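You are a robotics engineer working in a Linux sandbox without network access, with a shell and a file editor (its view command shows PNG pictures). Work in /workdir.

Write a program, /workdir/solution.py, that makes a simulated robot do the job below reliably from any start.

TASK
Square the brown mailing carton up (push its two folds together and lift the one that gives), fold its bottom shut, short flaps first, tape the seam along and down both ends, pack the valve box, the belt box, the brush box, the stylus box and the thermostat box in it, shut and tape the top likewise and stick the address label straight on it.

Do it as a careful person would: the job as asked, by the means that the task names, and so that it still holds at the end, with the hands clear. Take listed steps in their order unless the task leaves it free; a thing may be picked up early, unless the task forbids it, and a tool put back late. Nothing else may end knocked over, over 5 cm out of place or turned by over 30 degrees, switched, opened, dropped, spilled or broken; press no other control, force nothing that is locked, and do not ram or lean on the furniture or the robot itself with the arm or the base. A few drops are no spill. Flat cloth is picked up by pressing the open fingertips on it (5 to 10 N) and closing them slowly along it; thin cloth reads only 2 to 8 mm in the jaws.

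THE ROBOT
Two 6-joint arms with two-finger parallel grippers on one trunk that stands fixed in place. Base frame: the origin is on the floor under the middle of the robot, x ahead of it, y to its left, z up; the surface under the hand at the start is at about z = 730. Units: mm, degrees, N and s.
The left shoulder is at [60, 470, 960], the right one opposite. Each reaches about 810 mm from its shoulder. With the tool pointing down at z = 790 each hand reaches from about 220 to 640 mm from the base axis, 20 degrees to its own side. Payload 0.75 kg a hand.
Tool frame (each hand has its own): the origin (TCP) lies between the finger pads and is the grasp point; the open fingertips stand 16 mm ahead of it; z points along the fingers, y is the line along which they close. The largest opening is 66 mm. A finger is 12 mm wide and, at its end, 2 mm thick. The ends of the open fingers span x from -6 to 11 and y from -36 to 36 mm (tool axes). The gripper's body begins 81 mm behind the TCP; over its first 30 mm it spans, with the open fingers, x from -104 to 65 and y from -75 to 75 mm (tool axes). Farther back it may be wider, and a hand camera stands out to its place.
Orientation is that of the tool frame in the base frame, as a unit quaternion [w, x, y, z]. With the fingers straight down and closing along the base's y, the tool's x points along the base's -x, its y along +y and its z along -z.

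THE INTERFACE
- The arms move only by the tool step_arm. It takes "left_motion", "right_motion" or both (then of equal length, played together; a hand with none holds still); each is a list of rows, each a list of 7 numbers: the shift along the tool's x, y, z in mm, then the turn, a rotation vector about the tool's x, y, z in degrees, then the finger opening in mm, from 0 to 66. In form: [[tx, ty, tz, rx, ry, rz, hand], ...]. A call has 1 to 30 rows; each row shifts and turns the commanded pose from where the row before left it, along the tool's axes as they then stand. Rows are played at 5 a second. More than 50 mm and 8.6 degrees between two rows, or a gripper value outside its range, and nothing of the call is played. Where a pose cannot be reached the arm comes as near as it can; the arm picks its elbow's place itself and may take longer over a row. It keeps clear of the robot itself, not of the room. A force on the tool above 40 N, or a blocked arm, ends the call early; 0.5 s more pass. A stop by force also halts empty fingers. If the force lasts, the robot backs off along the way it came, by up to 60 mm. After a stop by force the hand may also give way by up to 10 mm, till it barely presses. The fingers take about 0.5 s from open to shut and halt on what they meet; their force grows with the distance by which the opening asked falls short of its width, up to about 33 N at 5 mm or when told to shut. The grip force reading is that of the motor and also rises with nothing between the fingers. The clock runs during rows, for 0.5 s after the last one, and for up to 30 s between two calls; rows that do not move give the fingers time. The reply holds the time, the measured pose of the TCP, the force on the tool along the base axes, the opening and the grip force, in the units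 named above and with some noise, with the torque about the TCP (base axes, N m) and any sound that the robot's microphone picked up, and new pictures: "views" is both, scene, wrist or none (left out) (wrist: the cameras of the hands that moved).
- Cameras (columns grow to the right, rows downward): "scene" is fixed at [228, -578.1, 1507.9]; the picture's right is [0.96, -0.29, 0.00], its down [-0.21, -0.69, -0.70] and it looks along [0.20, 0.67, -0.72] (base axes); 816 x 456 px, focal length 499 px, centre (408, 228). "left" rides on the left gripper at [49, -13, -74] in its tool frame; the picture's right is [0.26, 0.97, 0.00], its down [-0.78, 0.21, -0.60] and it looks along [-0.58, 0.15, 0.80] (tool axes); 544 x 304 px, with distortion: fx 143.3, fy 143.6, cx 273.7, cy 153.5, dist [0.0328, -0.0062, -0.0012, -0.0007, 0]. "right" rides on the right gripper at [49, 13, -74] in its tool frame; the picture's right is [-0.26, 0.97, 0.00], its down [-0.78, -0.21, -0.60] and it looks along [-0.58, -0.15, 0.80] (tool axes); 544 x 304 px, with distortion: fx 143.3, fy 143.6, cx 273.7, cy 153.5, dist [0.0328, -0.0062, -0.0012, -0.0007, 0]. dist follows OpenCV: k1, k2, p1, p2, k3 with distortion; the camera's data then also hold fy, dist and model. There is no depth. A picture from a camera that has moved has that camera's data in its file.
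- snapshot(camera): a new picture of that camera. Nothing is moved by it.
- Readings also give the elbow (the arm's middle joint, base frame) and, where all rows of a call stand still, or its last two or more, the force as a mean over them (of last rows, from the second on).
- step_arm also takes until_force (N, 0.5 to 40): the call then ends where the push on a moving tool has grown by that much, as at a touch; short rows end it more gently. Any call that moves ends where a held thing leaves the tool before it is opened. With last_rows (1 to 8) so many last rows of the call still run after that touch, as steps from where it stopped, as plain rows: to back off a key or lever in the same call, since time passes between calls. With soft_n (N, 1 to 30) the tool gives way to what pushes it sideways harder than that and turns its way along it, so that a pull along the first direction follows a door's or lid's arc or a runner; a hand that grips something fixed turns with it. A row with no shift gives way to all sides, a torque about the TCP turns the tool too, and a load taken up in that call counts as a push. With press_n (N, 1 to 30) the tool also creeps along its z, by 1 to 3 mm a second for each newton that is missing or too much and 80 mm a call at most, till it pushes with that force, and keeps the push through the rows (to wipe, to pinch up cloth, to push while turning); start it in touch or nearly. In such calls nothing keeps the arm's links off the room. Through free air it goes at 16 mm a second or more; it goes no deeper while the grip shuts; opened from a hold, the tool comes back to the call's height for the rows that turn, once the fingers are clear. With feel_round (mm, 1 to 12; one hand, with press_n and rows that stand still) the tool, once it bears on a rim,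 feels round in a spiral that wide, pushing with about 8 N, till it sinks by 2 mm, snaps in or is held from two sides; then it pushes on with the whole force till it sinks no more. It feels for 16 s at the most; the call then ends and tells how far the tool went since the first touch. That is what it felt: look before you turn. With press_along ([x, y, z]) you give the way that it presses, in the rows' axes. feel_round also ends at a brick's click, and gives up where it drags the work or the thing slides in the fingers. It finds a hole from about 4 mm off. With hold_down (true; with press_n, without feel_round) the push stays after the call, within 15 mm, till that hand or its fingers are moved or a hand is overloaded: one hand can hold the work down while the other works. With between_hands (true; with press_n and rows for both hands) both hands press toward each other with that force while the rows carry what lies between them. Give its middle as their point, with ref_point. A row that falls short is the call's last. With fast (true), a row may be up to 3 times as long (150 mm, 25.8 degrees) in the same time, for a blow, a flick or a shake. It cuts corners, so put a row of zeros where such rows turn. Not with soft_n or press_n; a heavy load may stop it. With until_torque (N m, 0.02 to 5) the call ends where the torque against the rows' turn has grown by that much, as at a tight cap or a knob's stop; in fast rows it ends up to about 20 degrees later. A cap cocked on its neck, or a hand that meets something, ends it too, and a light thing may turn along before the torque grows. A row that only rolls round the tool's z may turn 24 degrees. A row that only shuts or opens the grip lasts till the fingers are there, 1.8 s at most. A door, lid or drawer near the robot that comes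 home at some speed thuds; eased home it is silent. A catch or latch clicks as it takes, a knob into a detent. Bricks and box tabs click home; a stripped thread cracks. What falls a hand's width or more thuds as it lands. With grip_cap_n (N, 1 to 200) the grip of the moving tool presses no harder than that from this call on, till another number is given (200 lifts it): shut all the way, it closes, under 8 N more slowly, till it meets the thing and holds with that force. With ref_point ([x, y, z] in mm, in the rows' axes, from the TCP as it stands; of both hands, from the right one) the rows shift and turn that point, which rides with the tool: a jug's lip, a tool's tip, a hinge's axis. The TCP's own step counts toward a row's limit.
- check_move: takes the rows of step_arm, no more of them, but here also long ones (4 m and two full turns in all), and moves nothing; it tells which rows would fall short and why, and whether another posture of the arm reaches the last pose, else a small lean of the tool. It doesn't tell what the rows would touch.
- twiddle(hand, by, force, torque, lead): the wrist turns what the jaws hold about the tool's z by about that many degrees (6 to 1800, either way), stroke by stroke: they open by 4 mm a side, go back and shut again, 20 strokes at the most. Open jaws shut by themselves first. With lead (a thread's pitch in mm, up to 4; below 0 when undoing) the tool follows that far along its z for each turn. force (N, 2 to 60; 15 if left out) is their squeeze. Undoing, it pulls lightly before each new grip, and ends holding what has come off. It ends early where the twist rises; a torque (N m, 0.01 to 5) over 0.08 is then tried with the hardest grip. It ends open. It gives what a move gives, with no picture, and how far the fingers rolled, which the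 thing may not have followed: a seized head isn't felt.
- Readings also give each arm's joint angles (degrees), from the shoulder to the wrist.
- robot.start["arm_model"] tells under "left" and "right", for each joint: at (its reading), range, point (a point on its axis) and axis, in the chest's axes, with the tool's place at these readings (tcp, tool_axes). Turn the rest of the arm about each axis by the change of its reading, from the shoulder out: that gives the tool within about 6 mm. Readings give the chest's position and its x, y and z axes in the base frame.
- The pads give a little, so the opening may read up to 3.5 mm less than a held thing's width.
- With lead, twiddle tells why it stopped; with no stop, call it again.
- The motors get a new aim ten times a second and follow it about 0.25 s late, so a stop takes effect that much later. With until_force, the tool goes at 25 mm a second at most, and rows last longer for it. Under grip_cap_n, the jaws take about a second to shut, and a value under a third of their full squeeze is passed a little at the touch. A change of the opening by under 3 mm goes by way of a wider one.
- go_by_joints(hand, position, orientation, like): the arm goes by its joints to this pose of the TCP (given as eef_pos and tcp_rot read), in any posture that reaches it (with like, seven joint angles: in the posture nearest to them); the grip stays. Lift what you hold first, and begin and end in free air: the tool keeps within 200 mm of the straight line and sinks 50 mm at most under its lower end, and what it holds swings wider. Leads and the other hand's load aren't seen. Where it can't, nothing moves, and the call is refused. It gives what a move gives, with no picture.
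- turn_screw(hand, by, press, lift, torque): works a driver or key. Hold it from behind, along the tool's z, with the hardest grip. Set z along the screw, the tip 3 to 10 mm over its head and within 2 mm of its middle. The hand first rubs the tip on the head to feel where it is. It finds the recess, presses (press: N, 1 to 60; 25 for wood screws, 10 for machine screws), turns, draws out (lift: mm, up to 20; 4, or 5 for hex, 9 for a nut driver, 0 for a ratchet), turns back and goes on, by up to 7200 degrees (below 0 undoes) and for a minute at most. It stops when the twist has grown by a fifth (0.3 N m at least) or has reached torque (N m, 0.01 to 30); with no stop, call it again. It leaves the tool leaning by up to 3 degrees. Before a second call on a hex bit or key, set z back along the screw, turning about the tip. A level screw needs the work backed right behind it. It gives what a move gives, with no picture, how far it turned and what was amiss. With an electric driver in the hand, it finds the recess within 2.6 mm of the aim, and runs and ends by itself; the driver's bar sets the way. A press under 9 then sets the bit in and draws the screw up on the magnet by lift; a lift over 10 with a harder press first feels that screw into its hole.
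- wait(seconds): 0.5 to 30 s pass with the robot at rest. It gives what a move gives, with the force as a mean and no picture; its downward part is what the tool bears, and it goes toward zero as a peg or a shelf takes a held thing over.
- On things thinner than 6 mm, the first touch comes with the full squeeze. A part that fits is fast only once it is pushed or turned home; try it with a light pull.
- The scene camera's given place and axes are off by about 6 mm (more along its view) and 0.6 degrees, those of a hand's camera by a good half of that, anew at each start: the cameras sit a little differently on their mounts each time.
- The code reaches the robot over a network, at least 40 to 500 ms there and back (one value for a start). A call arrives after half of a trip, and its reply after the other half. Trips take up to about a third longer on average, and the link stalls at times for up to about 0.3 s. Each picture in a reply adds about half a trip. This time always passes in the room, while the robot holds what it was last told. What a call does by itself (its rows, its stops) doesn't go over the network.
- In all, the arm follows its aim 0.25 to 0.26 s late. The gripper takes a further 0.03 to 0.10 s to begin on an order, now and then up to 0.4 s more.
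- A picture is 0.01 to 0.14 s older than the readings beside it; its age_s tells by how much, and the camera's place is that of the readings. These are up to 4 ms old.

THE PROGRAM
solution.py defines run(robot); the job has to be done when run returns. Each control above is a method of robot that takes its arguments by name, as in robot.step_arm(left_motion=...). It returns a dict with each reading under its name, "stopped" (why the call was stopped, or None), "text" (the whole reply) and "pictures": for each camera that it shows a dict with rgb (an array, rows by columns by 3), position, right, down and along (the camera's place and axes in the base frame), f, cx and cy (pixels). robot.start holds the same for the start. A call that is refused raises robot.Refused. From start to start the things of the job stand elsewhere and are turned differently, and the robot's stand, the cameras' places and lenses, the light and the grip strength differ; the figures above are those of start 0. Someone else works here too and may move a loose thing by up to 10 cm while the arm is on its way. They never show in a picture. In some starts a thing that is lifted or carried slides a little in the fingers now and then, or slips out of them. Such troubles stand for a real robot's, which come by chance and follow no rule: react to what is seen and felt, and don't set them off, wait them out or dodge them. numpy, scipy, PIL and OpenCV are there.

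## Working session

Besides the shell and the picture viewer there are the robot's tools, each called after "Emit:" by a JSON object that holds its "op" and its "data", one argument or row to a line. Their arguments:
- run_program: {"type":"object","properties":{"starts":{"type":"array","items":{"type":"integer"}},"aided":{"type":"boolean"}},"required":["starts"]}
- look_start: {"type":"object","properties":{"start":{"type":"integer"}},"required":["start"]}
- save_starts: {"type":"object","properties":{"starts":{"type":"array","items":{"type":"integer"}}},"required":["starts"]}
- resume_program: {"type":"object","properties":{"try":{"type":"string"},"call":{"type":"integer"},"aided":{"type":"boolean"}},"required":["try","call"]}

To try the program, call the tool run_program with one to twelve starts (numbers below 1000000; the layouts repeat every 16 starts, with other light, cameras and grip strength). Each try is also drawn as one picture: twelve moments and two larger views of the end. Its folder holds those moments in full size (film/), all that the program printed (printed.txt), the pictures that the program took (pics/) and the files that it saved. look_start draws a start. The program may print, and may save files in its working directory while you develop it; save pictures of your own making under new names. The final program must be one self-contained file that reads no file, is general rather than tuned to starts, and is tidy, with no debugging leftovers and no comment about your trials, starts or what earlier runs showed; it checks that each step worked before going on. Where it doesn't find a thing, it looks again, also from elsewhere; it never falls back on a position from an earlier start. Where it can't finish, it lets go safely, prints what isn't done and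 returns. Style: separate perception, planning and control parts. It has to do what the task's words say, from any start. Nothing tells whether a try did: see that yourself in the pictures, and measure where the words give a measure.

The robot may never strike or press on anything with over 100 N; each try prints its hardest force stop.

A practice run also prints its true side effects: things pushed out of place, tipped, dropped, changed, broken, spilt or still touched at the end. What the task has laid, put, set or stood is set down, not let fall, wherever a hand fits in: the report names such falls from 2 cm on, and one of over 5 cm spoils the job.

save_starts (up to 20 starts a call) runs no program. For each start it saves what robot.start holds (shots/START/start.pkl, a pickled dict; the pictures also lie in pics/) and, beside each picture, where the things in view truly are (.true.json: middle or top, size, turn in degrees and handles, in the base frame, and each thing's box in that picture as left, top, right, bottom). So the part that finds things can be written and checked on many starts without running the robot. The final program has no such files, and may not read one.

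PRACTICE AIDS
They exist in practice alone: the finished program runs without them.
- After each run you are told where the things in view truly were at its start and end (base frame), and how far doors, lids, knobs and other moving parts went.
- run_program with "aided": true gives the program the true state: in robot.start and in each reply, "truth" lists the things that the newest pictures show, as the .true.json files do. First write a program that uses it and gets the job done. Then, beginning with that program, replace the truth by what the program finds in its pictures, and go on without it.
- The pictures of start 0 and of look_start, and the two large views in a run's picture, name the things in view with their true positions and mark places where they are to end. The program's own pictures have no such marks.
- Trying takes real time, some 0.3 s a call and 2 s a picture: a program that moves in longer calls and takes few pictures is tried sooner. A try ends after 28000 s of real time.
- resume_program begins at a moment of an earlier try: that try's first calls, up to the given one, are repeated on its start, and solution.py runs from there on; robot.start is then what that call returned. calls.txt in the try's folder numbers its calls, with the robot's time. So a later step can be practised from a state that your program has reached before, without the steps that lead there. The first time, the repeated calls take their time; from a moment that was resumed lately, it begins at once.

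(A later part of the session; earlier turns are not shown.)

Emit:
{"op": "run_program", "data": {
  "starts": [64,65,66,67,68,69,70,71,74,75,76,79],
  "aided": false
}}

```text
start 64: the program ran to its end; ended at 1122 s after 504 calls; force stops 0; side effects: none; picture: runs/077_start64/film.png
truly, at the start (base frame, mm): brown mailing carton middle [394.0, 5.0, 732.0], turned -94.0 degrees; valve box middle [498.0, 416.0, 758.0], turned -32.0 degrees; brown mailing carton inside top [350.0, 8.0, 813.0], turned -94.0 degrees; belt box middle [445.0, 312.0, 751.0], turned -32.0 degrees; brush box middle [391.0, 477.0, 753.0], turned -32.0 degrees; stylus box middle [358.0, 361.0, 750.0], turned -32.0 degrees; thermostat box middle [294.0, 418.0, 755.0], turned -32.0 degrees; address label middle [545.0, -254.0, 805.0], turned -104.0 degrees; brown mailing carton left bottom flap middle [309.0, 41.0, 738.0], turned to 0.0 degrees (shut 90.0, open 0.0); brown mailing carton front bottom flap middle [303.0, 11.0, 732.0], turned to 0.0 degrees (shut 90.0, open 0.0); order board middle [397.0, 401.0, 734.0], turned -122.0 degrees; brown mailing carton left wall middle [396.0, 35.0, 738.0], turned to 2.0 degrees (shut 90.0, open 0.0); brown mailing carton back bottom flap middle [292.0, -149.0, 741.0], turned to 0.0 degrees (shut 90.0, open 0.0); brown mailing carton back wall middle [383.0, -155.0, 741.0], turned to 178.0 degrees (shut 90.0, open 0.0); brown mailing carton left top flap middle [483.0, 29.0, 738.0], turned to 0.0 degrees (shut 90.0, open 0.0); brown mailing carton front top flap middle [485.0, -1.0, 732.0], turned to 0.0 degrees (shut 90.0, open 0.0)
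truly, at the end (base frame, mm): address label middle [311.0, 44.0, 835.0], turned 5.0 degrees; brown mailing carton left top flap middle [347.0, 123.0, 829.0], turned to 90.0 degrees (shut 90.0, open 0.0); brown mailing carton left wall middle [341.0, 163.0, 782.0], turned to 87.6 degrees (shut 90.0, open 0.0)
truly, parts that move: brown mailing carton left bottom flap turns from 90 (shut) to 0 (open) degrees: 0 at the start, 0 to 156.8 on the way, 89.7 at the end; brown mailing carton front bottom flap turns from 90 (shut) to 0 (open) degrees: 0 at the start, -54.9 to 90.6 on the way, 90 at the end; brown mailing carton left wall turns from 90 (shut) to 0 (open) degrees: 2 at the start, 2 to 112.5 on the way, 87.6 at the end; brown mailing carton back bottom flap turns from 90 (shut) to 0 (open) degrees: 0 at the start, -60.6 to 90.4 on the way, 90 at the end; brown mailing carton back wall turns from 90 (shut) to 0 (open) degrees: 178 at the start, 45 to 178 on the way, 92.4 at the end; brown mailing carton left top flap turns from 90 (shut) to 0 (open) degrees: 0 at the start, 0 to 130.8 on the way, 90 at the end; brown mailing carton front top flap turns from 90 (shut) to 0 (open) degrees: 0 at the start, -89.8 to 90.3 on the way, 90.2 at the end; brown mailing carton back top flap turns from 90 (shut) to 0 (open) degrees: 0 at the start, -92.7 to 90.3 on the way, 90.3 at the end
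Trouble with "pack the valve box": it has been moved
The carton is packed, taped and labelled.

start 65: the program ran to its end; ended at 1301 s after 705 calls; force stops 0; side effects: none; picture: runs/077_start65/film.png
truly, at the start (base frame, mm): valve box middle [419.0, 458.0, 758.0], turned 91.0 degrees; brown mailing carton inside top [432.0, 97.0, 813.0], turned -97.0 degrees; belt box middle [535.0, 471.0, 751.0], turned 91.0 degrees; brush box middle [426.0, 335.0, 753.0], turned 91.0 degrees; stylus box middle [542.0, 371.0, 750.0], turned 91.0 degrees; thermostat box middle [529.0, 287.0, 755.0], turned 91.0 degrees; address label middle [659.0, -230.0, 805.0], turned -90.0 degrees; brown mailing carton back bottom flap middle [367.0, -56.0, 741.0], turned to 0.0 degrees (shut 90.0, open 0.0); brown mailing carton front bottom flap middle [386.0, 103.0, 732.0], turned to 0.0 degrees (shut 90.0, open 0.0); brown mailing carton back wall middle [457.0, -67.0, 741.0], turned to 178.0 degrees (shut 90.0, open 0.0); brown mailing carton left bottom flap middle [393.0, 132.0, 738.0], turned to 0.0 degrees (shut 90.0, open 0.0); order board middle [487.0, 382.0, 734.0], turned 1.0 degrees; brown mailing carton left wall middle [480.0, 121.0, 738.0], turned to 2.0 degrees (shut 90.0, open 0.0); brown mailing carton back top flap middle [548.0, -78.0, 741.0], turned to 0.0 degrees (shut 90.0, open 0.0); brown mailing carton left top flap middle [567.0, 111.0, 738.0], turned to 0.0 degrees (shut 90.0, open 0.0); brown mailing carton front top flap middle [567.0, 81.0, 732.0], turned to 0.0 degrees (shut 90.0, open 0.0)
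truly, at the end (base frame, mm): brown mailing carton middle [465.0, 59.0, 782.0], turned -82.0 degrees; address label middle [346.0, 40.0, 835.0], turned 8.0 degrees; brown mailing carton left top flap middle [376.0, 115.0, 829.0], turned to 89.9 degrees (shut 90.0, open 0.0)
truly, parts that move: brown mailing carton back bottom flap turns from 90 (shut) to 0 (open) degrees: 0 at the start, -54.8 to 90.7 on the way, 90 at the end; brown mailing carton front bottom flap turns from 90 (shut) to 0 (open) degrees: 0 at the start, -49.3 to 91 on the way, 90 at the end; brown mailing carton back wall turns from 90 (shut) to 0 (open) degrees: 178 at the start, 45 to 178 on the way, 92.4 at the end; brown mailing carton left bottom flap turns from 90 (shut) to 0 (open) degrees: 0 at the start, 0 to 157.4 on the way, 89.7 at the end; brown mailing carton left wall turns from 90 (shut) to 0 (open) degrees: 2 at the start, 2 to 110.3 on the way, 87.6 at the end; brown mailing carton back top flap turns from 90 (shut) to 0 (open) degrees: 0 at the start, -89.5 to 90.3 on the way, 90.2 at the end; brown mailing carton left top flap turns from 90 (shut) to 0 (open) degrees: 0 at the start, 0 to 130.8 on the way, 89.9 at the end; brown mailing carton front top flap turns from 90 (shut) to 0 (open) degrees: 0 at the start, -85 to 90.3 on the way, 90.2 at the end
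Trouble with "tape the bottom": the tape does not cover the seam and its ends
Trouble with "tape the bottom": the tape does not cover the seam and its ends
Trouble with "pack the thermostat box": it has been moved
The carton is packed, taped and labelled.

start 66: the program ran to its end; ended at 1131 s after 618 calls; force stops 0; side effects: none; picture: runs/077_start66/film.png
truly, at the start (base frame, mm): brown mailing carton middle [327.0, -16.0, 732.0], turned -93.0 degrees; valve box middle [292.0, 283.0, 758.0], turned 178.0 degrees; brown mailing carton inside top [283.0, -14.0, 813.0], turned -93.0 degrees; belt box middle [287.0, 400.0, 751.0], turned 178.0 degrees; brush box middle [415.0, 282.0, 753.0], turned 178.0 degrees; stylus box middle [387.0, 400.0, 750.0], turned 178.0 degrees; thermostat box middle [471.0, 382.0, 755.0], turned 178.0 degrees; address label middle [509.0, -280.0, 805.0], turned -90.0 degrees; brown mailing carton left wall middle [329.0, 14.0, 738.0], turned to 2.0 degrees (shut 90.0, open 0.0); order board middle [373.0, 346.0, 734.0], turned 88.0 degrees; brown mailing carton left bottom flap middle [241.0, 18.0, 738.0], turned to 0.0 degrees (shut 90.0, open 0.0); brown mailing carton front bottom flap middle [236.0, -11.0, 732.0], turned to 0.0 degrees (shut 90.0, open 0.0); brown mailing carton left top flap middle [416.0, 9.0, 738.0], turned to 0.0 degrees (shut 90.0, open 0.0); brown mailing carton back wall middle [318.0, -176.0, 741.0], turned to 178.0 degrees (shut 90.0, open 0.0); brown mailing carton front top flap middle [418.0, -22.0, 732.0], turned to 0.0 degrees (shut 90.0, open 0.0); brown mailing carton back bottom flap middle [227.0, -171.0, 741.0], turned to 0.0 degrees (shut 90.0, open 0.0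)
truly, at the end (base frame, mm): brown mailing carton middle [434.0, 64.0, 782.0], turned -89.0 degrees; address label middle [313.0, 54.0, 835.0], turned 1.0 degrees; brown mailing carton left top flap middle [353.0, 131.0, 829.0], turned to 89.9 degrees (shut 90.0, open 0.0); red tape gun middle [366.0, -428.0, 759.0], turned -5.0 degrees; brown mailing carton left wall middle [350.0, 172.0, 782.0], turned to 87.6 degrees (shut 90.0, open 0.0)
truly, parts that move: brown mailing carton left wall turns from 90 (shut) to 0 (open) degrees: 2 at the start, 2 to 110.6 on the way, 87.6 at the end; brown mailing carton left bottom flap turns from 90 (shut) to 0 (open) degrees: 0 at the start, 0 to 155.9 on the way, 89.7 at the end; brown mailing carton front bottom flap turns from 90 (shut) to 0 (open) degrees: 0 at the start, -46 to 90.7 on the way, 90 at the end; brown mailing carton left top flap turns from 90 (shut) to 0 (open) degrees: 0 at the start, 0 to 130.8 on the way, 89.9 at the end; brown mailing carton back wall turns from 90 (shut) to 0 (open) degrees: 178 at the start, 45 to 178 on the way, 92.4 at the end; brown mailing carton front top flap turns from 90 (shut) to 0 (open) degrees: 0 at the start, -87.1 to 90.3 on the way, 90.2 at the end; brown mailing carton back bottom flap turns from 90 (shut) to 0 (open) degrees: 0 at the start, -52.2 to 90.4 on the way, 90 at the end; brown mailing carton right bottom flap turns from 90 (shut) to 0 (open) degrees: -0 at the start, -0 to 151.2 on the way, 89.7 at the end
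Trouble with "tape the bottom": the tape does not cover the seam and its ends
The carton is packed, taped and labelled.

start 67: the program ran to its end; ended at 1652 s after 795 calls; force stops 0; side effects: none; picture: runs/077_start67/film.png
truly, at the start (base frame, mm): brown mailing carton middle [374.0, -16.0, 732.0], turned -67.0 degrees; valve box middle [319.0, 286.0, 758.0], turned -175.0 degrees; brown mailing carton inside top [333.0, -34.0, 813.0], turned -67.0 degrees; belt box middle [299.0, 400.0, 751.0], turned -175.0 degrees; brush box middle [441.0, 300.0, 753.0], turned -175.0 degrees; stylus box middle [398.0, 414.0, 750.0], turned -175.0 degrees; thermostat box middle [483.0, 406.0, 755.0], turned -175.0 degrees; address label middle [550.0, -310.0, 805.0], turned -97.0 degrees; order board middle [391.0, 358.0, 734.0], turned 95.0 degrees; brown mailing carton left bottom flap middle [282.0, -23.0, 738.0], turned to 0.0 degrees (shut 90.0, open 0.0); brown mailing carton front bottom flap middle [290.0, -52.0, 732.0], turned to 0.0 degrees (shut 90.0, open 0.0); brown mailing carton left wall middle [362.0, 11.0, 738.0], turned to 2.0 degrees (shut 90.0, open 0.0); brown mailing carton back bottom flap middle [353.0, -199.0, 741.0], turned to 0.0 degrees (shut 90.0, open 0.0); brown mailing carton back wall middle [437.0, -163.0, 741.0], turned to 178.0 degrees (shut 90.0, open 0.0); brown mailing carton left top flap middle [442.0, 46.0, 738.0], turned to 0.0 degrees (shut 90.0, open 0.0); brown mailing carton front top flap middle [458.0, 20.0, 732.0], turned to 0.0 degrees (shut 90.0, open 0.0)
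truly, at the end (base frame, mm): address label middle [321.0, 54.0, 835.0], turned 8.0 degrees; brown mailing carton left top flap middle [352.0, 133.0, 829.0], turned to 89.9 degrees (shut 90.0, open 0.0); brown mailing carton left wall middle [345.0, 173.0, 782.0], turned to 87.8 degrees (shut 90.0, open 0.0); red tape gun middle [424.0, -461.0, 759.0], turned 6.0 degrees
truly, parts that move: brown mailing carton left bottom flap turns from 90 (shut) to 0 (open) degrees: 0 at the start, 0 to 157.1 on the way, 89.7 at the end; brown mailing carton front bottom flap turns from 90 (shut) to 0 (open) degrees: 0 at the start, -50.2 to 90.6 on the way, 90 at the end; brown mailing carton left wall turns from 90 (shut) to 0 (open) degrees: 2 at the start, 2 to 109.9 on the way, 87.8 at the end; brown mailing carton back bottom flap turns from 90 (shut) to 0 (open) degrees: 0 at the start, -57.7 to 90.4 on the way, 90 at the end; brown mailing carton back wall turns from 90 (shut) to 0 (open) degrees: 178 at the start, 45 to 178 on the way, 92.2 at the end; brown mailing carton left top flap turns from 90 (shut) to 0 (open) degrees: 0 at the start, 0 to 130.9 on the way, 89.9 at the end; brown mailing carton front top flap turns from 90 (shut) to 0 (open) degrees: 0 at the start, -93.6 to 90.3 on the way, 90.2 at the end; brown mailing carton back top flap turns from 90 (shut) to 0 (open) degrees: 0 at the start, -95.8 to 90.3 on the way, 90.2 at the end
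Trouble with "tape the top": the tape does not cover the seam and its ends
Trouble with "tape the top": the tape does not cover the seam and its ends
Trouble with "tape the top": the tape does not cover the seam and its ends
The carton is packed, taped and labelled.

start 68: the program ran to its end; ended at 942 s after 492 calls; force stops 0; side effects: none; picture: runs/077_start68/film.png
truly, at the start (base frame, mm): brown mailing carton middle [361.0, 42.0, 732.0], turned -97.0 degrees; valve box middle [292.0, 395.0, 758.0], turned 121.0 degrees; brown mailing carton inside top [317.0, 47.0, 813.0], turned -97.0 degrees; belt box middle [387.0, 463.0, 751.0], turned 121.0 degrees; brush box middle [359.0, 292.0, 753.0], turned 121.0 degrees; stylus box middle [442.0, 380.0, 750.0], turned 121.0 degrees; thermostat box middle [473.0, 300.0, 755.0], turned 121.0 degrees; address label middle [559.0, -280.0, 805.0], turned -90.0 degrees; brown mailing carton back wall middle [341.0, -117.0, 741.0], turned to 178.0 degrees (shut 90.0, open 0.0); brown mailing carton left wall middle [365.0, 71.0, 738.0], turned to 2.0 degrees (shut 90.0, open 0.0); brown mailing carton back bottom flap middle [250.0, -105.0, 741.0], turned to 0.0 degrees (shut 90.0, open 0.0); brown mailing carton front bottom flap middle [271.0, 53.0, 732.0], turned to 0.0 degrees (shut 90.0, open 0.0); brown mailing carton left bottom flap middle [278.0, 83.0, 738.0], turned to 0.0 degrees (shut 90.0, open 0.0); brown mailing carton back top flap middle [431.0, -129.0, 741.0], turned to 0.0 degrees (shut 90.0, open 0.0); brown mailing carton front top flap middle [452.0, 30.0, 732.0], turned to 0.0 degrees (shut 90.0, open 0.0); brown mailing carton left top flap middle [452.0, 60.0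, 738.0], turned to 0.0 degrees (shut 90.0, open 0.0)
truly, at the end (base frame, mm): brown mailing carton middle [430.0, 27.0, 782.0], turned -88.0 degrees; address label middle [307.0, 16.0, 835.0], turned 3.0 degrees; brown mailing carton left top flap middle [348.0, 92.0, 829.0], turned to 89.9 degrees (shut 90.0, open 0.0)
truly, parts that move: brown mailing carton back wall turns from 90 (shut) to 0 (open) degrees: 178 at the start, 45 to 178 on the way, 92.4 at the end; brown mailing carton left wall turns from 90 (shut) to 0 (open) degrees: 2 at the start, 2 to 135 on the way, 87.6 at the end; brown mailing carton back bottom flap turns from 90 (shut) to 0 (open) degrees: 0 at the start, -57.1 to 90.4 on the way, 90 at the end; brown mailing carton front bottom flap turns from 90 (shut) to 0 (open) degrees: 0 at the start, -50.4 to 90.7 on the way, 90 at the end; brown mailing carton left bottom flap turns from 90 (shut) to 0 (open) degrees: 0 at the start, 0 to 157.4 on the way, 89.7 at the end; brown mailing carton back top flap turns from 90 (shut) to 0 (open) degrees: 0 at the start, -96.1 to 90.3 on the way, 90.2 at the end; brown mailing carton front top flap turns from 90 (shut) to 0 (open) degrees: 0 at the start, -86.9 to 90.3 on the way, 90.2 at the end; brown mailing carton left top flap turns from 90 (shut) to 0 (open) degrees: 0 at the start, 0 to 130.8 on the way, 89.9 at the end
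The carton is packed, taped and labelled.

start 69: the program ran to its end; ended at 1090 s after 555 calls; force stops 0; side effects: none; picture: runs/077_start69/film.png
truly, at the start (base frame, mm): brown mailing carton middle [367.0, -18.0, 732.0], turned -81.0 degrees; valve box middle [282.0, 302.0, 758.0], turned 172.0 degrees; brown mailing carton inside top [323.0, -25.0, 813.0], turned -81.0 degrees; belt box middle [288.0, 419.0, 751.0], turned 172.0 degrees; brush box middle [404.0, 289.0, 753.0], turned 172.0 degrees; stylus box middle [387.0, 410.0, 750.0], turned 172.0 degrees; thermostat box middle [469.0, 383.0, 755.0], turned 172.0 degrees; address label middle [559.0, -330.0, 805.0], turned -90.0 degrees; brown mailing carton left wall middle [363.0, 11.0, 738.0], turned to 2.0 degrees (shut 90.0, open 0.0); order board middle [368.0, 357.0, 734.0], turned 82.0 degrees; brown mailing carton left bottom flap middle [276.0, -2.0, 738.0], turned to 0.0 degrees (shut 90.0, open 0.0); brown mailing carton front bottom flap middle [277.0, -32.0, 732.0], turned to 0.0 degrees (shut 90.0, open 0.0); brown mailing carton back wall middle [391.0, -177.0, 741.0], turned to 178.0 degrees (shut 90.0, open 0.0); brown mailing carton left top flap middle [449.0, 24.0, 738.0], turned to 0.0 degrees (shut 90.0, open 0.0); brown mailing carton front top flap middle [457.0, -5.0, 732.0], turned to 0.0 degrees (shut 90.0, open 0.0); brown mailing carton back bottom flap middle [301.0, -190.0, 741.0], turned to 0.0 degrees (shut 90.0, open 0.0)
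truly, at the end (base frame, mm): address label middle [309.0, 52.0, 836.0], turned 9.0 degrees; brown mailing carton left top flap middle [340.0, 132.0, 829.0], turned to 89.9 degrees (shut 90.0, open 0.0); red tape gun middle [413.0, -501.0, 759.0], turned 4.0 degrees; brown mailing carton left wall middle [332.0, 171.0, 782.0], turned to 87.7 degrees (shut 90.0, open 0.0); order board middle [368.0, 357.0, 734.0], turned 82.0 degrees
truly, parts that move: brown mailing carton left wall turns from 90 (shut) to 0 (open) degrees: 2 at the start, 2 to 135 on the way, 87.7 at the end; brown mailing carton left bottom flap turns from 90 (shut) to 0 (open) degrees: 0 at the start, 0 to 157.7 on the way, 89.7 at the end; brown mailing carton front bottom flap turns from 90 (shut) to 0 (open) degrees: 0 at the start, -54.6 to 90.6 on the way, 90 at the end; brown mailing carton back wall turns from 90 (shut) to 0 (open) degrees: 178 at the start, 45 to 178 on the way, 92.3 at the end; brown mailing carton left top flap turns from 90 (shut) to 0 (open) degrees: 0 at the start, 0 to 130.7 on the way, 89.9 at the end; brown mailing carton front top flap turns from 90 (shut) to 0 (open) degrees: 0 at the start, -91.3 to 90.3 on the way, 90.2 at the end; brown mailing carton back bottom flap turns from 90 (shut) to 0 (open) degrees: 0 at the start, -57.8 to 90.4 on the way, 90 at the end; brown mailing carton back top flap turns from 90 (shut) to 0 (open) degrees: 0 at the start, -94.4 to 90.3 on the way, 90.2 at the end
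Trouble with "tape the top": it has been moved
The carton is packed, taped and labelled.

start 70: the program ran to its end; ended at 1079 s after 510 calls; force stops 0; side effects: none; picture: runs/077_start70/film.png
truly, at the start (base frame, mm): brown mailing carton middle [406.0, 33.0, 732.0], turned -68.0 degrees; valve box middle [353.0, 308.0, 758.0], turned 168.0 degrees; brown mailing carton inside top [364.0, 16.0, 813.0], turned -68.0 degrees; belt box middle [367.0, 423.0, 751.0], turned 168.0 degrees; brush box middle [474.0, 286.0, 753.0], turned 168.0 degrees; stylus box middle [466.0, 407.0, 750.0], turned 168.0 degrees; thermostat box middle [545.0, 375.0, 755.0], turned 168.0 degrees; address label middle [609.0, -280.0, 805.0], turned -90.0 degrees; order board middle [443.0, 356.0, 734.0], turned 78.0 degrees; brown mailing carton left bottom flap middle [313.0, 28.0, 738.0], turned to 0.0 degrees (shut 90.0, open 0.0); brown mailing carton front bottom flap middle [321.0, -1.0, 732.0], turned to 0.0 degrees (shut 90.0, open 0.0); brown mailing carton left top flap middle [475.0, 94.0, 738.0], turned to 0.0 degrees (shut 90.0, open 0.0); brown mailing carton left wall middle [394.0, 61.0, 738.0], turned to 2.0 degrees (shut 90.0, open 0.0); brown mailing carton back bottom flap middle [382.0, -149.0, 741.0], turned to 0.0 degrees (shut 90.0, open 0.0); brown mailing carton front top flap middle [490.0, 68.0, 732.0], turned to 0.0 degrees (shut 90.0, open 0.0); brown mailing carton back wall middle [466.0, -115.0, 741.0], turned to 178.0 degrees (shut 90.0, open 0.0)
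truly, at the end (base frame, mm): address label middle [320.0, 42.0, 835.0], turned 11.0 degrees; brown mailing carton left top flap middle [347.0, 127.0, 829.0], turned to 89.9 degrees (shut 90.0, open 0.0); brown mailing carton left wall middle [338.0, 167.0, 782.0], turned to 87.7 degrees (shut 90.0, open 0.0)
truly, parts that move: brown mailing carton left bottom flap turns from 90 (shut) to 0 (open) degrees: 0 at the start, 0 to 157.4 on the way, 89.7 at the end; brown mailing carton front bottom flap turns from 90 (shut) to 0 (open) degrees: 0 at the start, -47.1 to 90.6 on the way, 90 at the end; brown mailing carton left top flap turns from 90 (shut) to 0 (open) degrees: 0 at the start, 0 to 130.8 on the way, 89.9 at the end; brown mailing carton left wall turns from 90 (shut) to 0 (open) degrees: 2 at the start, 2 to 135 on the way, 87.7 at the end; brown mailing carton back bottom flap turns from 90 (shut) to 0 (open) degrees: 0 at the start, -57.5 to 90.4 on the way, 90 at the end; brown mailing carton front top flap turns from 90 (shut) to 0 (open) degrees: 0 at the start, -89.8 to 90.3 on the way, 90.2 at the end; brown mailing carton back wall turns from 90 (shut) to 0 (open) degrees: 178 at the start, 45 to 178 on the way, 92.3 at the end; brown mailing carton back top flap turns from 90 (shut) to 0 (open) degrees: 0 at the start, -96.5 to 90.3 on the way, 90.2 at the end
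Trouble with "pack the stylus box": it has been moved
The carton is packed, taped and labelled.

start 71: the program ran to its end; ended at 538 s after 309 calls; force stops 0; side effects: none; picture: runs/077_start71/film.png
truly, at the start (base frame, mm): valve box middle [430.0, 458.0, 758.0], turned 98.0 degrees; brown mailing carton inside top [445.0, 105.0, 813.0], turned -90.0 degrees; belt box middle [543.0, 484.0, 751.0], turned 98.0 degrees; brush box middle [451.0, 337.0, 753.0], turned 98.0 degrees; stylus box middle [562.0, 386.0, 750.0], turned 98.0 degrees; thermostat box middle [559.0, 300.0, 755.0], turned 98.0 degrees; address label middle [659.0, -230.0, 805.0], turned -90.0 degrees; brown mailing carton back bottom flap middle [399.0, -55.0, 741.0], turned to 0.0 degrees (shut 90.0, open 0.0); brown mailing carton right bottom flap middle [403.0, -85.0, 735.0], turned to -0.0 degrees (shut 90.0, open 0.0); brown mailing carton front bottom flap middle [399.0, 105.0, 732.0], turned to 0.0 degrees (shut 90.0, open 0.0); brown mailing carton left bottom flap middle [403.0, 135.0, 738.0], turned to 0.0 degrees (shut 90.0, open 0.0); brown mailing carton back wall middle [490.0, -55.0, 741.0], turned to 178.0 degrees (shut 90.0, open 0.0); brown mailing carton right wall middle [490.0, -85.0, 735.0], turned to 2.0 degrees (shut 90.0, open 0.0); brown mailing carton left wall middle [490.0, 135.0, 738.0], turned to 2.0 degrees (shut 90.0, open 0.0); brown mailing carton back top flap middle [581.0, -55.0, 741.0], turned to 0.0 degrees (shut 90.0, open 0.0); brown mailing carton right top flap middle [577.0, -85.0, 735.0], turned to -0.0 degrees (shut 90.0, open 0.0)
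truly, at the end (base frame, mm): brown mailing carton middle [344.0, -78.0, 861.0], turned -53.0 degrees; valve box middle [430.0, 458.0, 758.0], turned 98.0 degrees; brown mailing carton inside top [410.0, -29.0, 906.0], turned -53.0 degrees; belt box middle [543.0, 484.0, 751.0], turned 98.0 degrees; brush box middle [451.0, 337.0, 753.0], turned 98.0 degrees; stylus box middle [562.0, 386.0, 750.0], turned 98.0 degrees; thermostat box middle [559.0, 300.0, 755.0], turned 98.0 degrees; address label middle [659.0, -230.0, 805.0], turned -90.0 degrees; brown mailing carton left bottom flap middle [368.0, 25.0, 904.0], turned to 95.3 degrees (shut 90.0, open 0.0); brown mailing carton left wall middle [345.0, 58.0, 861.0], turned to 87.6 degrees (shut 90.0, open 0.0)
truly, parts that move: brown mailing carton back bottom flap turns from 90 (shut) to 0 (open) degrees: 0 at the start, -55.6 to 90.4 on the way, 90.4 at the end; brown mailing carton right bottom flap turns from 90 (shut) to 0 (open) degrees: -0 at the start, -0 to 154.4 on the way, 93.5 at the end; brown mailing carton front bottom flap turns from 90 (shut) to 0 (open) degrees: 0 at the start, -50.3 to 90.9 on the way, 90.4 at the end; brown mailing carton left bottom flap turns from 90 (shut) to 0 (open) degrees: 0 at the start, 0 to 157.3 on the way, 95.3 at the end; brown mailing carton back wall turns from 90 (shut) to 0 (open) degrees: 178 at the start, 45 to 178 on the way, 92.4 at the end; brown mailing carton right wall turns from 90 (shut) to 0 (open) degrees: 2 at the start, 2 to 135 on the way, 87.6 at the end; brown mailing carton left wall turns from 90 (shut) to 0 (open) degrees: 2 at the start, 2 to 111.1 on the way, 87.6 at the end; brown mailing carton back top flap turns from 90 (shut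) to 0 (open) degrees: 0 at the start, 0 to 1.7 on the way, 0.8 at the end
Trouble with "tape the bottom": the tape does not cover the seam and its ends
Trouble with "tape the bottom": it has been moved
Trouble with "tape the bottom": it has been moved
Trouble with "tape the bottom": it has been moved
Not done: tape the bottom, turn the carton over, spread the long top flaps, pack the valve box, pack the belt box, pack the brush box, pack the stylus box, pack the thermostat box, see the packed carton, fold the short top flaps, fold the long top flaps, tape the top, stick the label on, rub the label down, clear the hands

start 74: the program ran to its end; ended at 1016 s after 499 calls; force stops 0; side effects: none; picture: runs/077_start74/film.png
truly, at the start (base frame, mm): brown mailing carton middle [490.0, 105.0, 732.0], turned -90.0 degrees; valve box middle [413.0, 364.0, 758.0], turned 170.0 degrees; brown mailing carton inside top [445.0, 105.0, 813.0], turned -90.0 degrees; belt box middle [423.0, 480.0, 751.0], turned 170.0 degrees; brush box middle [534.0, 346.0, 753.0], turned 170.0 degrees; stylus box middle [523.0, 467.0, 750.0], turned 170.0 degrees; thermostat box middle [603.0, 437.0, 755.0], turned 170.0 degrees; address label middle [659.0, -230.0, 805.0], turned -90.0 degrees; brown mailing carton back bottom flap middle [399.0, -55.0, 741.0], turned to 0.0 degrees (shut 90.0, open 0.0); order board middle [501.0, 415.0, 734.0], turned 80.0 degrees; brown mailing carton back wall middle [490.0, -55.0, 741.0], turned to 178.0 degrees (shut 90.0, open 0.0); brown mailing carton right wall middle [490.0, -85.0, 735.0], turned to 2.0 degrees (shut 90.0, open 0.0); brown mailing carton front bottom flap middle [399.0, 105.0, 732.0], turned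 to 0.0 degrees (shut 90.0, open 0.0); brown mailing carton left bottom flap middle [403.0, 135.0, 738.0], turned to 0.0 degrees (shut 90.0, open 0.0); brown mailing carton left wall middle [490.0, 135.0, 738.0], turned to 2.0 degrees (shut 90.0, open 0.0); brown mailing carton back top flap middle [581.0, -55.0, 741.0], turned to 0.0 degrees (shut 90.0, open 0.0)
truly, at the end (base frame, mm): brown mailing carton middle [456.0, 73.0, 782.0], turned -82.0 degrees; address label middle [338.0, 46.0, 835.0], turned 8.0 degrees; brown mailing carton left top flap middle [367.0, 129.0, 829.0], turned to 89.9 degrees (shut 90.0, open 0.0); brown mailing carton left wall middle [360.0, 169.0, 782.0], turned to 87.8 degrees (shut 90.0, open 0.0)
truly, parts that move: brown mailing carton back bottom flap turns from 90 (shut) to 0 (open) degrees: 0 at the start, -52.5 to 90.7 on the way, 90 at the end; brown mailing carton back wall turns from 90 (shut) to 0 (open) degrees: 178 at the start, 45 to 178 on the way, 92.2 at the end; brown mailing carton right wall turns from 90 (shut) to 0 (open) degrees: 2 at the start, 2 to 135 on the way, 87.8 at the end; brown mailing carton front bottom flap turns from 90 (shut) to 0 (open) degrees: 0 at the start, -49.9 to 91 on the way, 90 at the end; brown mailing carton left bottom flap turns from 90 (shut) to 0 (open) degrees: 0 at the start, 0 to 157.5 on the way, 89.7 at the end; brown mailing carton left wall turns from 90 (shut) to 0 (open) degrees: 2 at the start, 2 to 135 on the way, 87.8 at the end; brown mailing carton back top flap turns from 90 (shut) to 0 (open) degrees: 0 at the start, -92.7 to 90.3 on the way, 90.2 at the end; brown mailing carton left top flap turns from 90 (shut) to 0 (open) degrees: 0 at the start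, 0 to 130.8 on the way, 89.9 at the end
The carton is packed, taped and labelled.

start 75: the program ran to its end; ended at 1088 s after 514 calls; force stops 0; side effects: none; picture: runs/077_start75/film.png
truly, at the start (base frame, mm): brown mailing carton middle [437.0, 1.0, 732.0], turned -123.0 degrees; valve box middle [432.0, 454.0, 758.0], turned 16.0 degrees; brown mailing carton inside top [400.0, 26.0, 813.0], turned -123.0 degrees; belt box middle [475.0, 346.0, 751.0], turned 16.0 degrees; brush box middle [315.0, 416.0, 753.0], turned 16.0 degrees; stylus box middle [380.0, 313.0, 750.0], turned 16.0 degrees; thermostat box middle [295.0, 304.0, 755.0], turned 16.0 degrees; address label middle [550.0, -327.0, 805.0], turned -91.0 degrees; order board middle [376.0, 369.0, 734.0], turned -74.0 degrees; brown mailing carton back bottom flap middle [273.0, -82.0, 741.0], turned to 0.0 degrees (shut 90.0, open 0.0); brown mailing carton back wall middle [350.0, -133.0, 741.0], turned to 178.0 degrees (shut 90.0, open 0.0); brown mailing carton front bottom flap middle [361.0, 51.0, 732.0], turned to 0.0 degrees (shut 90.0, open 0.0); brown mailing carton left bottom flap middle [381.0, 74.0, 738.0], turned to 0.0 degrees (shut 90.0, open 0.0); brown mailing carton left wall middle [454.0, 26.0, 738.0], turned to 2.0 degrees (shut 90.0, open 0.0); brown mailing carton back top flap middle [426.0, -183.0, 741.0], turned to 0.0 degrees (shut 90.0, open 0.0); brown mailing carton front top flap middle [514.0, -49.0, 732.0], turned to 0.0 degrees (shut 90.0, open 0.0)
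truly, at the end (base frame, mm): address label middle [315.0, 41.0, 835.0], turned 10.0 degrees; brown mailing carton left top flap middle [347.0, 120.0, 829.0], turned to 89.9 degrees (shut 90.0, open 0.0); red tape gun middle [445.0, -478.0, 759.0], turned -14.0 degrees
truly, parts that move: brown mailing carton back bottom flap turns from 90 (shut) to 0 (open) degrees: 0 at the start, -52 to 90.4 on the way, 90 at the end; brown mailing carton back wall turns from 90 (shut) to 0 (open) degrees: 178 at the start, 45 to 178 on the way, 92.3 at the end; brown mailing carton front bottom flap turns from 90 (shut) to 0 (open) degrees: 0 at the start, -47.7 to 90.6 on the way, 90 at the end; brown mailing carton left bottom flap turns from 90 (shut) to 0 (open) degrees: 0 at the start, 0 to 156.9 on the way, 89.7 at the end; brown mailing carton left wall turns from 90 (shut) to 0 (open) degrees: 2 at the start, 2 to 112.4 on the way, 87.7 at the end; brown mailing carton back top flap turns from 90 (shut) to 0 (open) degrees: 0 at the start, -95 to 90.3 on the way, 90.2 at the end; brown mailing carton front top flap turns from 90 (shut) to 0 (open) degrees: 0 at the start, -93.3 to 90.3 on the way, 90.2 at the end; brown mailing carton left top flap turns from 90 (shut) to 0 (open) degrees: 0 at the start, 0 to 130.6 on the way, 89.9 at the end
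Trouble with "turn the carton over": it found no way there; nothing moved
The carton is packed, taped and labelled.

start 76: the program ran to its end; ended at 1528 s after 678 calls; force stops 0; side effects: none; picture: runs/077_start76/film.png
truly, at the start (base frame, mm): brown mailing carton middle [310.0, 18.0, 732.0], turned -94.0 degrees; valve box middle [422.0, 444.0, 758.0], turned 11.0 degrees; brown mailing carton inside top [266.0, 21.0, 813.0], turned -94.0 degrees; belt box middle [453.0, 332.0, 751.0], turned 11.0 degrees; brush box middle [302.0, 418.0, 753.0], turned 11.0 degrees; stylus box middle [356.0, 309.0, 750.0], turned 11.0 degrees; thermostat box middle [270.0, 308.0, 755.0], turned 11.0 degrees; address label middle [492.0, -262.0, 805.0], turned -95.0 degrees; order board middle [358.0, 365.0, 734.0], turned -79.0 degrees; brown mailing carton left wall middle [312.0, 48.0, 738.0], turned to 2.0 degrees (shut 90.0, open 0.0); brown mailing carton back wall middle [300.0, -141.0, 741.0], turned to 178.0 degrees (shut 90.0, open 0.0); brown mailing carton left bottom flap middle [225.0, 54.0, 738.0], turned to 0.0 degrees (shut 90.0, open 0.0); brown mailing carton front bottom flap middle [219.0, 24.0, 732.0], turned to 0.0 degrees (shut 90.0, open 0.0); brown mailing carton back bottom flap middle [208.0, -135.0, 741.0], turned to 0.0 degrees (shut 90.0, open 0.0); brown mailing carton left top flap middle [399.0, 43.0, 738.0], turned to 0.0 degrees (shut 90.0, open 0.0); brown mailing carton front top flap middle [401.0, 12.0, 732.0], turned to 0.0 degrees (shut 90.0, open 0.0)
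truly, at the end (base frame, mm): address label middle [303.0, 68.0, 835.0], turned -2.0 degrees; brown mailing carton left top flap middle [347.0, 142.0, 829.0], turned to 89.9 degrees (shut 90.0, open 0.0); brown mailing carton left wall middle [346.0, 183.0, 782.0], turned to 87.7 degrees (shut 90.0, open 0.0); red tape gun middle [358.0, -438.0, 759.0], turned -6.0 degrees; order board middle [357.0, 365.0, 734.0], turned -79.0 degrees
truly, parts that move: brown mailing carton left wall turns from 90 (shut) to 0 (open) degrees: 2 at the start, 2 to 110.6 on the way, 87.7 at the end; brown mailing carton back wall turns from 90 (shut) to 0 (open) degrees: 178 at the start, 45 to 178 on the way, 92.3 at the end; brown mailing carton left bottom flap turns from 90 (shut) to 0 (open) degrees: 0 at the start, 0 to 156.9 on the way, 89.7 at the end; brown mailing carton front bottom flap turns from 90 (shut) to 0 (open) degrees: 0 at the start, -46.1 to 90.6 on the way, 90.1 at the end; brown mailing carton back bottom flap turns from 90 (shut) to 0 (open) degrees: 0 at the start, -51.9 to 90.4 on the way, 90 at the end; brown mailing carton left top flap turns from 90 (shut) to 0 (open) degrees: 0 at the start, 0 to 130.8 on the way, 89.9 at the end; brown mailing carton front top flap turns from 90 (shut) to 0 (open) degrees: 0 at the start, -90.9 to 90.3 on the way, 90.2 at the end; brown mailing carton back top flap turns from 90 (shut) to 0 (open) degrees: 0 at the start, -95.1 to 90.3 on the way, 90.1 at the end
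Trouble with "tape the top": the tape does not cover the seam and its ends
Trouble with "tape the top": the tape does not cover the seam and its ends
The carton is packed, taped and labelled.

start 79: the program ran to its end; ended at 1061 s after 546 calls; force stops 0; side effects: none; picture: runs/077_start79/film.png
truly, at the start (base frame, mm): brown mailing carton middle [316.0, 78.0, 732.0], turned -95.0 degrees; valve box middle [355.0, 464.0, 758.0], turned 87.0 degrees; brown mailing carton inside top [271.0, 82.0, 813.0], turned -95.0 degrees; belt box middle [472.0, 468.0, 751.0], turned 87.0 degrees; brush box middle [353.0, 341.0, 753.0], turned 87.0 degrees; stylus box middle [471.0, 368.0, 750.0], turned 87.0 degrees; thermostat box middle [452.0, 285.0, 755.0], turned 87.0 degrees; address label middle [509.0, -280.0, 805.0], turned -90.0 degrees; order board middle [417.0, 383.0, 734.0], turned -3.0 degrees; brown mailing carton left wall middle [318.0, 108.0, 738.0], turned to 2.0 degrees (shut 90.0, open 0.0); brown mailing carton front bottom flap middle [225.0, 87.0, 732.0], turned to 0.0 degrees (shut 90.0, open 0.0); brown mailing carton left bottom flap middle [231.0, 116.0, 738.0], turned to 0.0 degrees (shut 90.0, open 0.0); brown mailing carton back wall middle [301.0, -81.0, 741.0], turned to 178.0 degrees (shut 90.0, open 0.0); brown mailing carton back bottom flap middle [210.0, -72.0, 741.0], turned to 0.0 degrees (shut 90.0, open 0.0); brown mailing carton front top flap middle [407.0, 70.0, 732.0], turned to 0.0 degrees (shut 90.0, open 0.0); brown mailing carton left top flap middle [405.0, 100.0, 738.0], turned to 0.0 degrees (shut 90.0, open 0.0)
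truly, at the end (base frame, mm): brown mailing carton middle [425.0, 61.0, 782.0], turned -90.0 degrees; address label middle [309.0, 53.0, 835.0], turned 0.0 degrees; brown mailing carton left top flap middle [344.0, 128.0, 829.0], turned to 89.9 degrees (shut 90.0, open 0.0); brown mailing carton left wall middle [342.0, 169.0, 782.0], turned to 87.7 degrees (shut 90.0, open 0.0)
truly, parts that move: brown mailing carton left wall turns from 90 (shut) to 0 (open) degrees: 2 at the start, 2 to 110.6 on the way, 87.7 at the end; brown mailing carton front bottom flap turns from 90 (shut) to 0 (open) degrees: 0 at the start, -54.1 to 90.6 on the way, 90 at the end; brown mailing carton left bottom flap turns from 90 (shut) to 0 (open) degrees: 0 at the start, 0 to 157.2 on the way, 89.7 at the end; brown mailing carton back wall turns from 90 (shut) to 0 (open) degrees: 178 at the start, 45 to 178 on the way, 92.3 at the end; brown mailing carton back bottom flap turns from 90 (shut) to 0 (open) degrees: 0 at the start, -57.6 to 90.4 on the way, 90 at the end; brown mailing carton front top flap turns from 90 (shut) to 0 (open) degrees: 0 at the start, -90.9 to 90.3 on the way, 90.2 at the end; brown mailing carton left top flap turns from 90 (shut) to 0 (open) degrees: 0 at the start, 0 to 130.9 on the way, 89.9 at the end; brown mailing carton right bottom flap turns from 90 (shut) to 0 (open) degrees: -0 at the start, -0 to 153.2 on the way, 89.7 at the end
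The carton is packed, taped and labelled.
```

```bash
cd /workdir/runs; ls 077_start71 077_start71/film; ls 077_start71/pics | head -100 | tr '\n' ' '; sed -n '125,260p' 077_start71/calls.txt | cut -c1-110 | head -140
```

```text
077_start71:
calls.txt
film
film.png
pics
printed.txt
solution.py

077_start71/film:
00_0s.png
01_29s.png
02_52s.png
03_83s.png
04_108s.png
05_140s.png
06_171s.png
07_223s.png
08_288s.png
09_359s.png
10_444s.png
11_538s.png
000_left.json 000_left.png 000_right.json 000_right.png 000_scene.json 000_scene.png 007_left.json 007_left.png 008_right.json 008_right.png 012_left.json 012_left.png 013_right.json 013_right.png 017_left.json 017_left.png 018_right.json 018_right.png 023_left.json 023_left.png 024_right.json 024_right.png 028_left.json 028_left.png 029_right.json 029_right.png 033_left.json 033_left.png 034_right.json 034_right.png 038_left.json 038_left.png 039_right.json 039_right.png 041_scene.json 041_scene.png 048_left.json 048_left.png 049_right.json 049_right.png 054_left.json 054_left.png 055_right.json 055_right.png 065_left.json 065_left.png 066_right.json 066_right.png 072_left.json 072_left.png 073_right.json 073_right.png 094_left.json 094_left.png 095_right.json 095_right.png 110_left.json 110_left.png 111_right.json 111_right.png 124_left.json 124_left.png 125_right.json 125_right.png 137_left.json 137_left.png 138_right.json 138_right.png 156_left.json 156_left.png 157_right.json 157_right.png 172_left.json 172_left.png 173_right.json 173_right.png 180_right.json 180_right.png 183_right.json 183_right.png 187_right.json 187_right.png 192_right.json 192_right.png 204_right.json 204_right.png 234_right.json 234_right.png 247_left.json 247_left.png 248_right.json 248_right.png 251_left.json 251_left.png 252_right.json 252_right.png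 255_left.json 255_left.png 256_right.json 256_right.png 125 259.6 s step_arm
126 264.5 s step_arm
127 265.6 s wait
128 265.6 s snapshot
129 265.7 s snapshot
130 271.2 s step_arm
131 272.5 s step_arm
132 273.9 s step_arm
133 274.6 s step_arm
134 276.4 s step_arm
135 279.2 s step_arm
136 280.7 s step_arm
137 281.7 s step_arm
138 283.2 s step_arm
139 284.4 s step_arm
140 288.0 s step_arm
141 289.1 s wait
142 289.1 s snapshot
143 289.2 s snapshot
144 291.6 s step_arm
145 292.4 s step_arm
146 293.1 s step_arm
147 296.3 s step_arm
148 297.1 s step_arm
149 298.1 s wait
150 298.2 s snapshot
151 300.4 s step_arm
152 301.4 s wait
153 301.5 s snapshot
154 303.0 s step_arm
155 304.1 s wait
156 304.2 s snapshot
157 309.1 s step_arm
158 310.4 s step_arm
159 311.2 s step_arm
160 312.0 s step_arm
161 312.0 s snapshot
162 313.9 s step_arm
163 315.3 s step_arm
164 319.5 s step_arm
165 321.9 s step_arm
166 323.6 s step_arm
167 326.6 s step_arm
168 328.2 s step_arm
169 329.7 s step_arm
170 331.7 s step_arm
171 332.8 s wait
172 332.8 s snapshot
173 334.9 s step_arm
174 336.1 s step_arm
175 337.2 s step_arm
176 338.0 s step_arm
177 340.2 s step_arm
178 341.9 s step_arm
179 343.7 s step_arm
180 346.9 s step_arm
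181 348.9 s step_arm
182 351.2 s step_arm
183 352.8 s step_arm
184 355.4 s step_arm
185 356.7 s step_arm
186 358.9 s step_arm
187 360.7 s step_arm
188 362.9 s step_arm
189 367.0 s step_arm
190 368.8 s step_arm
191 370.2 s step_arm
192 371.5 s step_arm
193 372.7 s step_arm
194 376.5 s step_arm
195 378.3 s step_arm
196 381.9 s step_arm
197 385.7 s step_arm
198 386.7 s wait
199 386.8 s snapshot
200 389.0 s step_arm
201 390.6 s step_arm
202 392.1 s step_arm
203 395.5 s step_arm
204 397.3 s step_arm
205 399.6 s step_arm
206 404.0 s step_arm
207 405.2 s step_arm
208 407.0 s step_arm
209 410.9 s step_arm
210 411.9 s wait
211 412.0 s snapshot
212 412.1 s snapshot
213 414.0 s step_arm
214 415.0 s wait
215 415.1 s snapshot
216 415.2 s snapshot
217 417.1 s step_arm
218 418.1 s wait
219 418.2 s snapshot
220 418.3 s snapshot
221 419.7 s step_arm
222 420.9 s step_arm
223 421.6 s go_by_joints
224 422.6 s step_arm
225 423.7 s step_arm
226 424.5 s go_by_joints
227 426.5 s step_arm
228 427.3 s step_arm
229 428.1 s step_arm
230 431.2 s step_arm
231 433.4 s step_arm
232 434.5 s wait
233 434.6 s snapshot
234 436.8 s step_arm
235 437.8 s wait
236 437.9 s snapshot
237 443.5 s step_arm
238 444.7 s step_arm
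239 445.5 s step_arm
240 445.5 s snapshot
241 446.6 s step_arm
242 447.8 s step_arm
243 449.0 s step_arm
244 449.8 s go_by_joints
245 450.5 s step_arm
246 451.7 s step_arm
247 452.9 s step_arm
248 454.0 s step_arm
249 455.2 s step_arm
250 456.4 s step_arm
251 457.1 s go_by_joints
252 461.8 s step_arm
253 462.9 s wait
254 462.9 s snapshot
255 463.0 s snapshot
256 465.5 s step_arm
257 466.3 s step_arm
258 467.1 s step_arm
259 470.1 s step_arm
260 470.8 s step_arm
```

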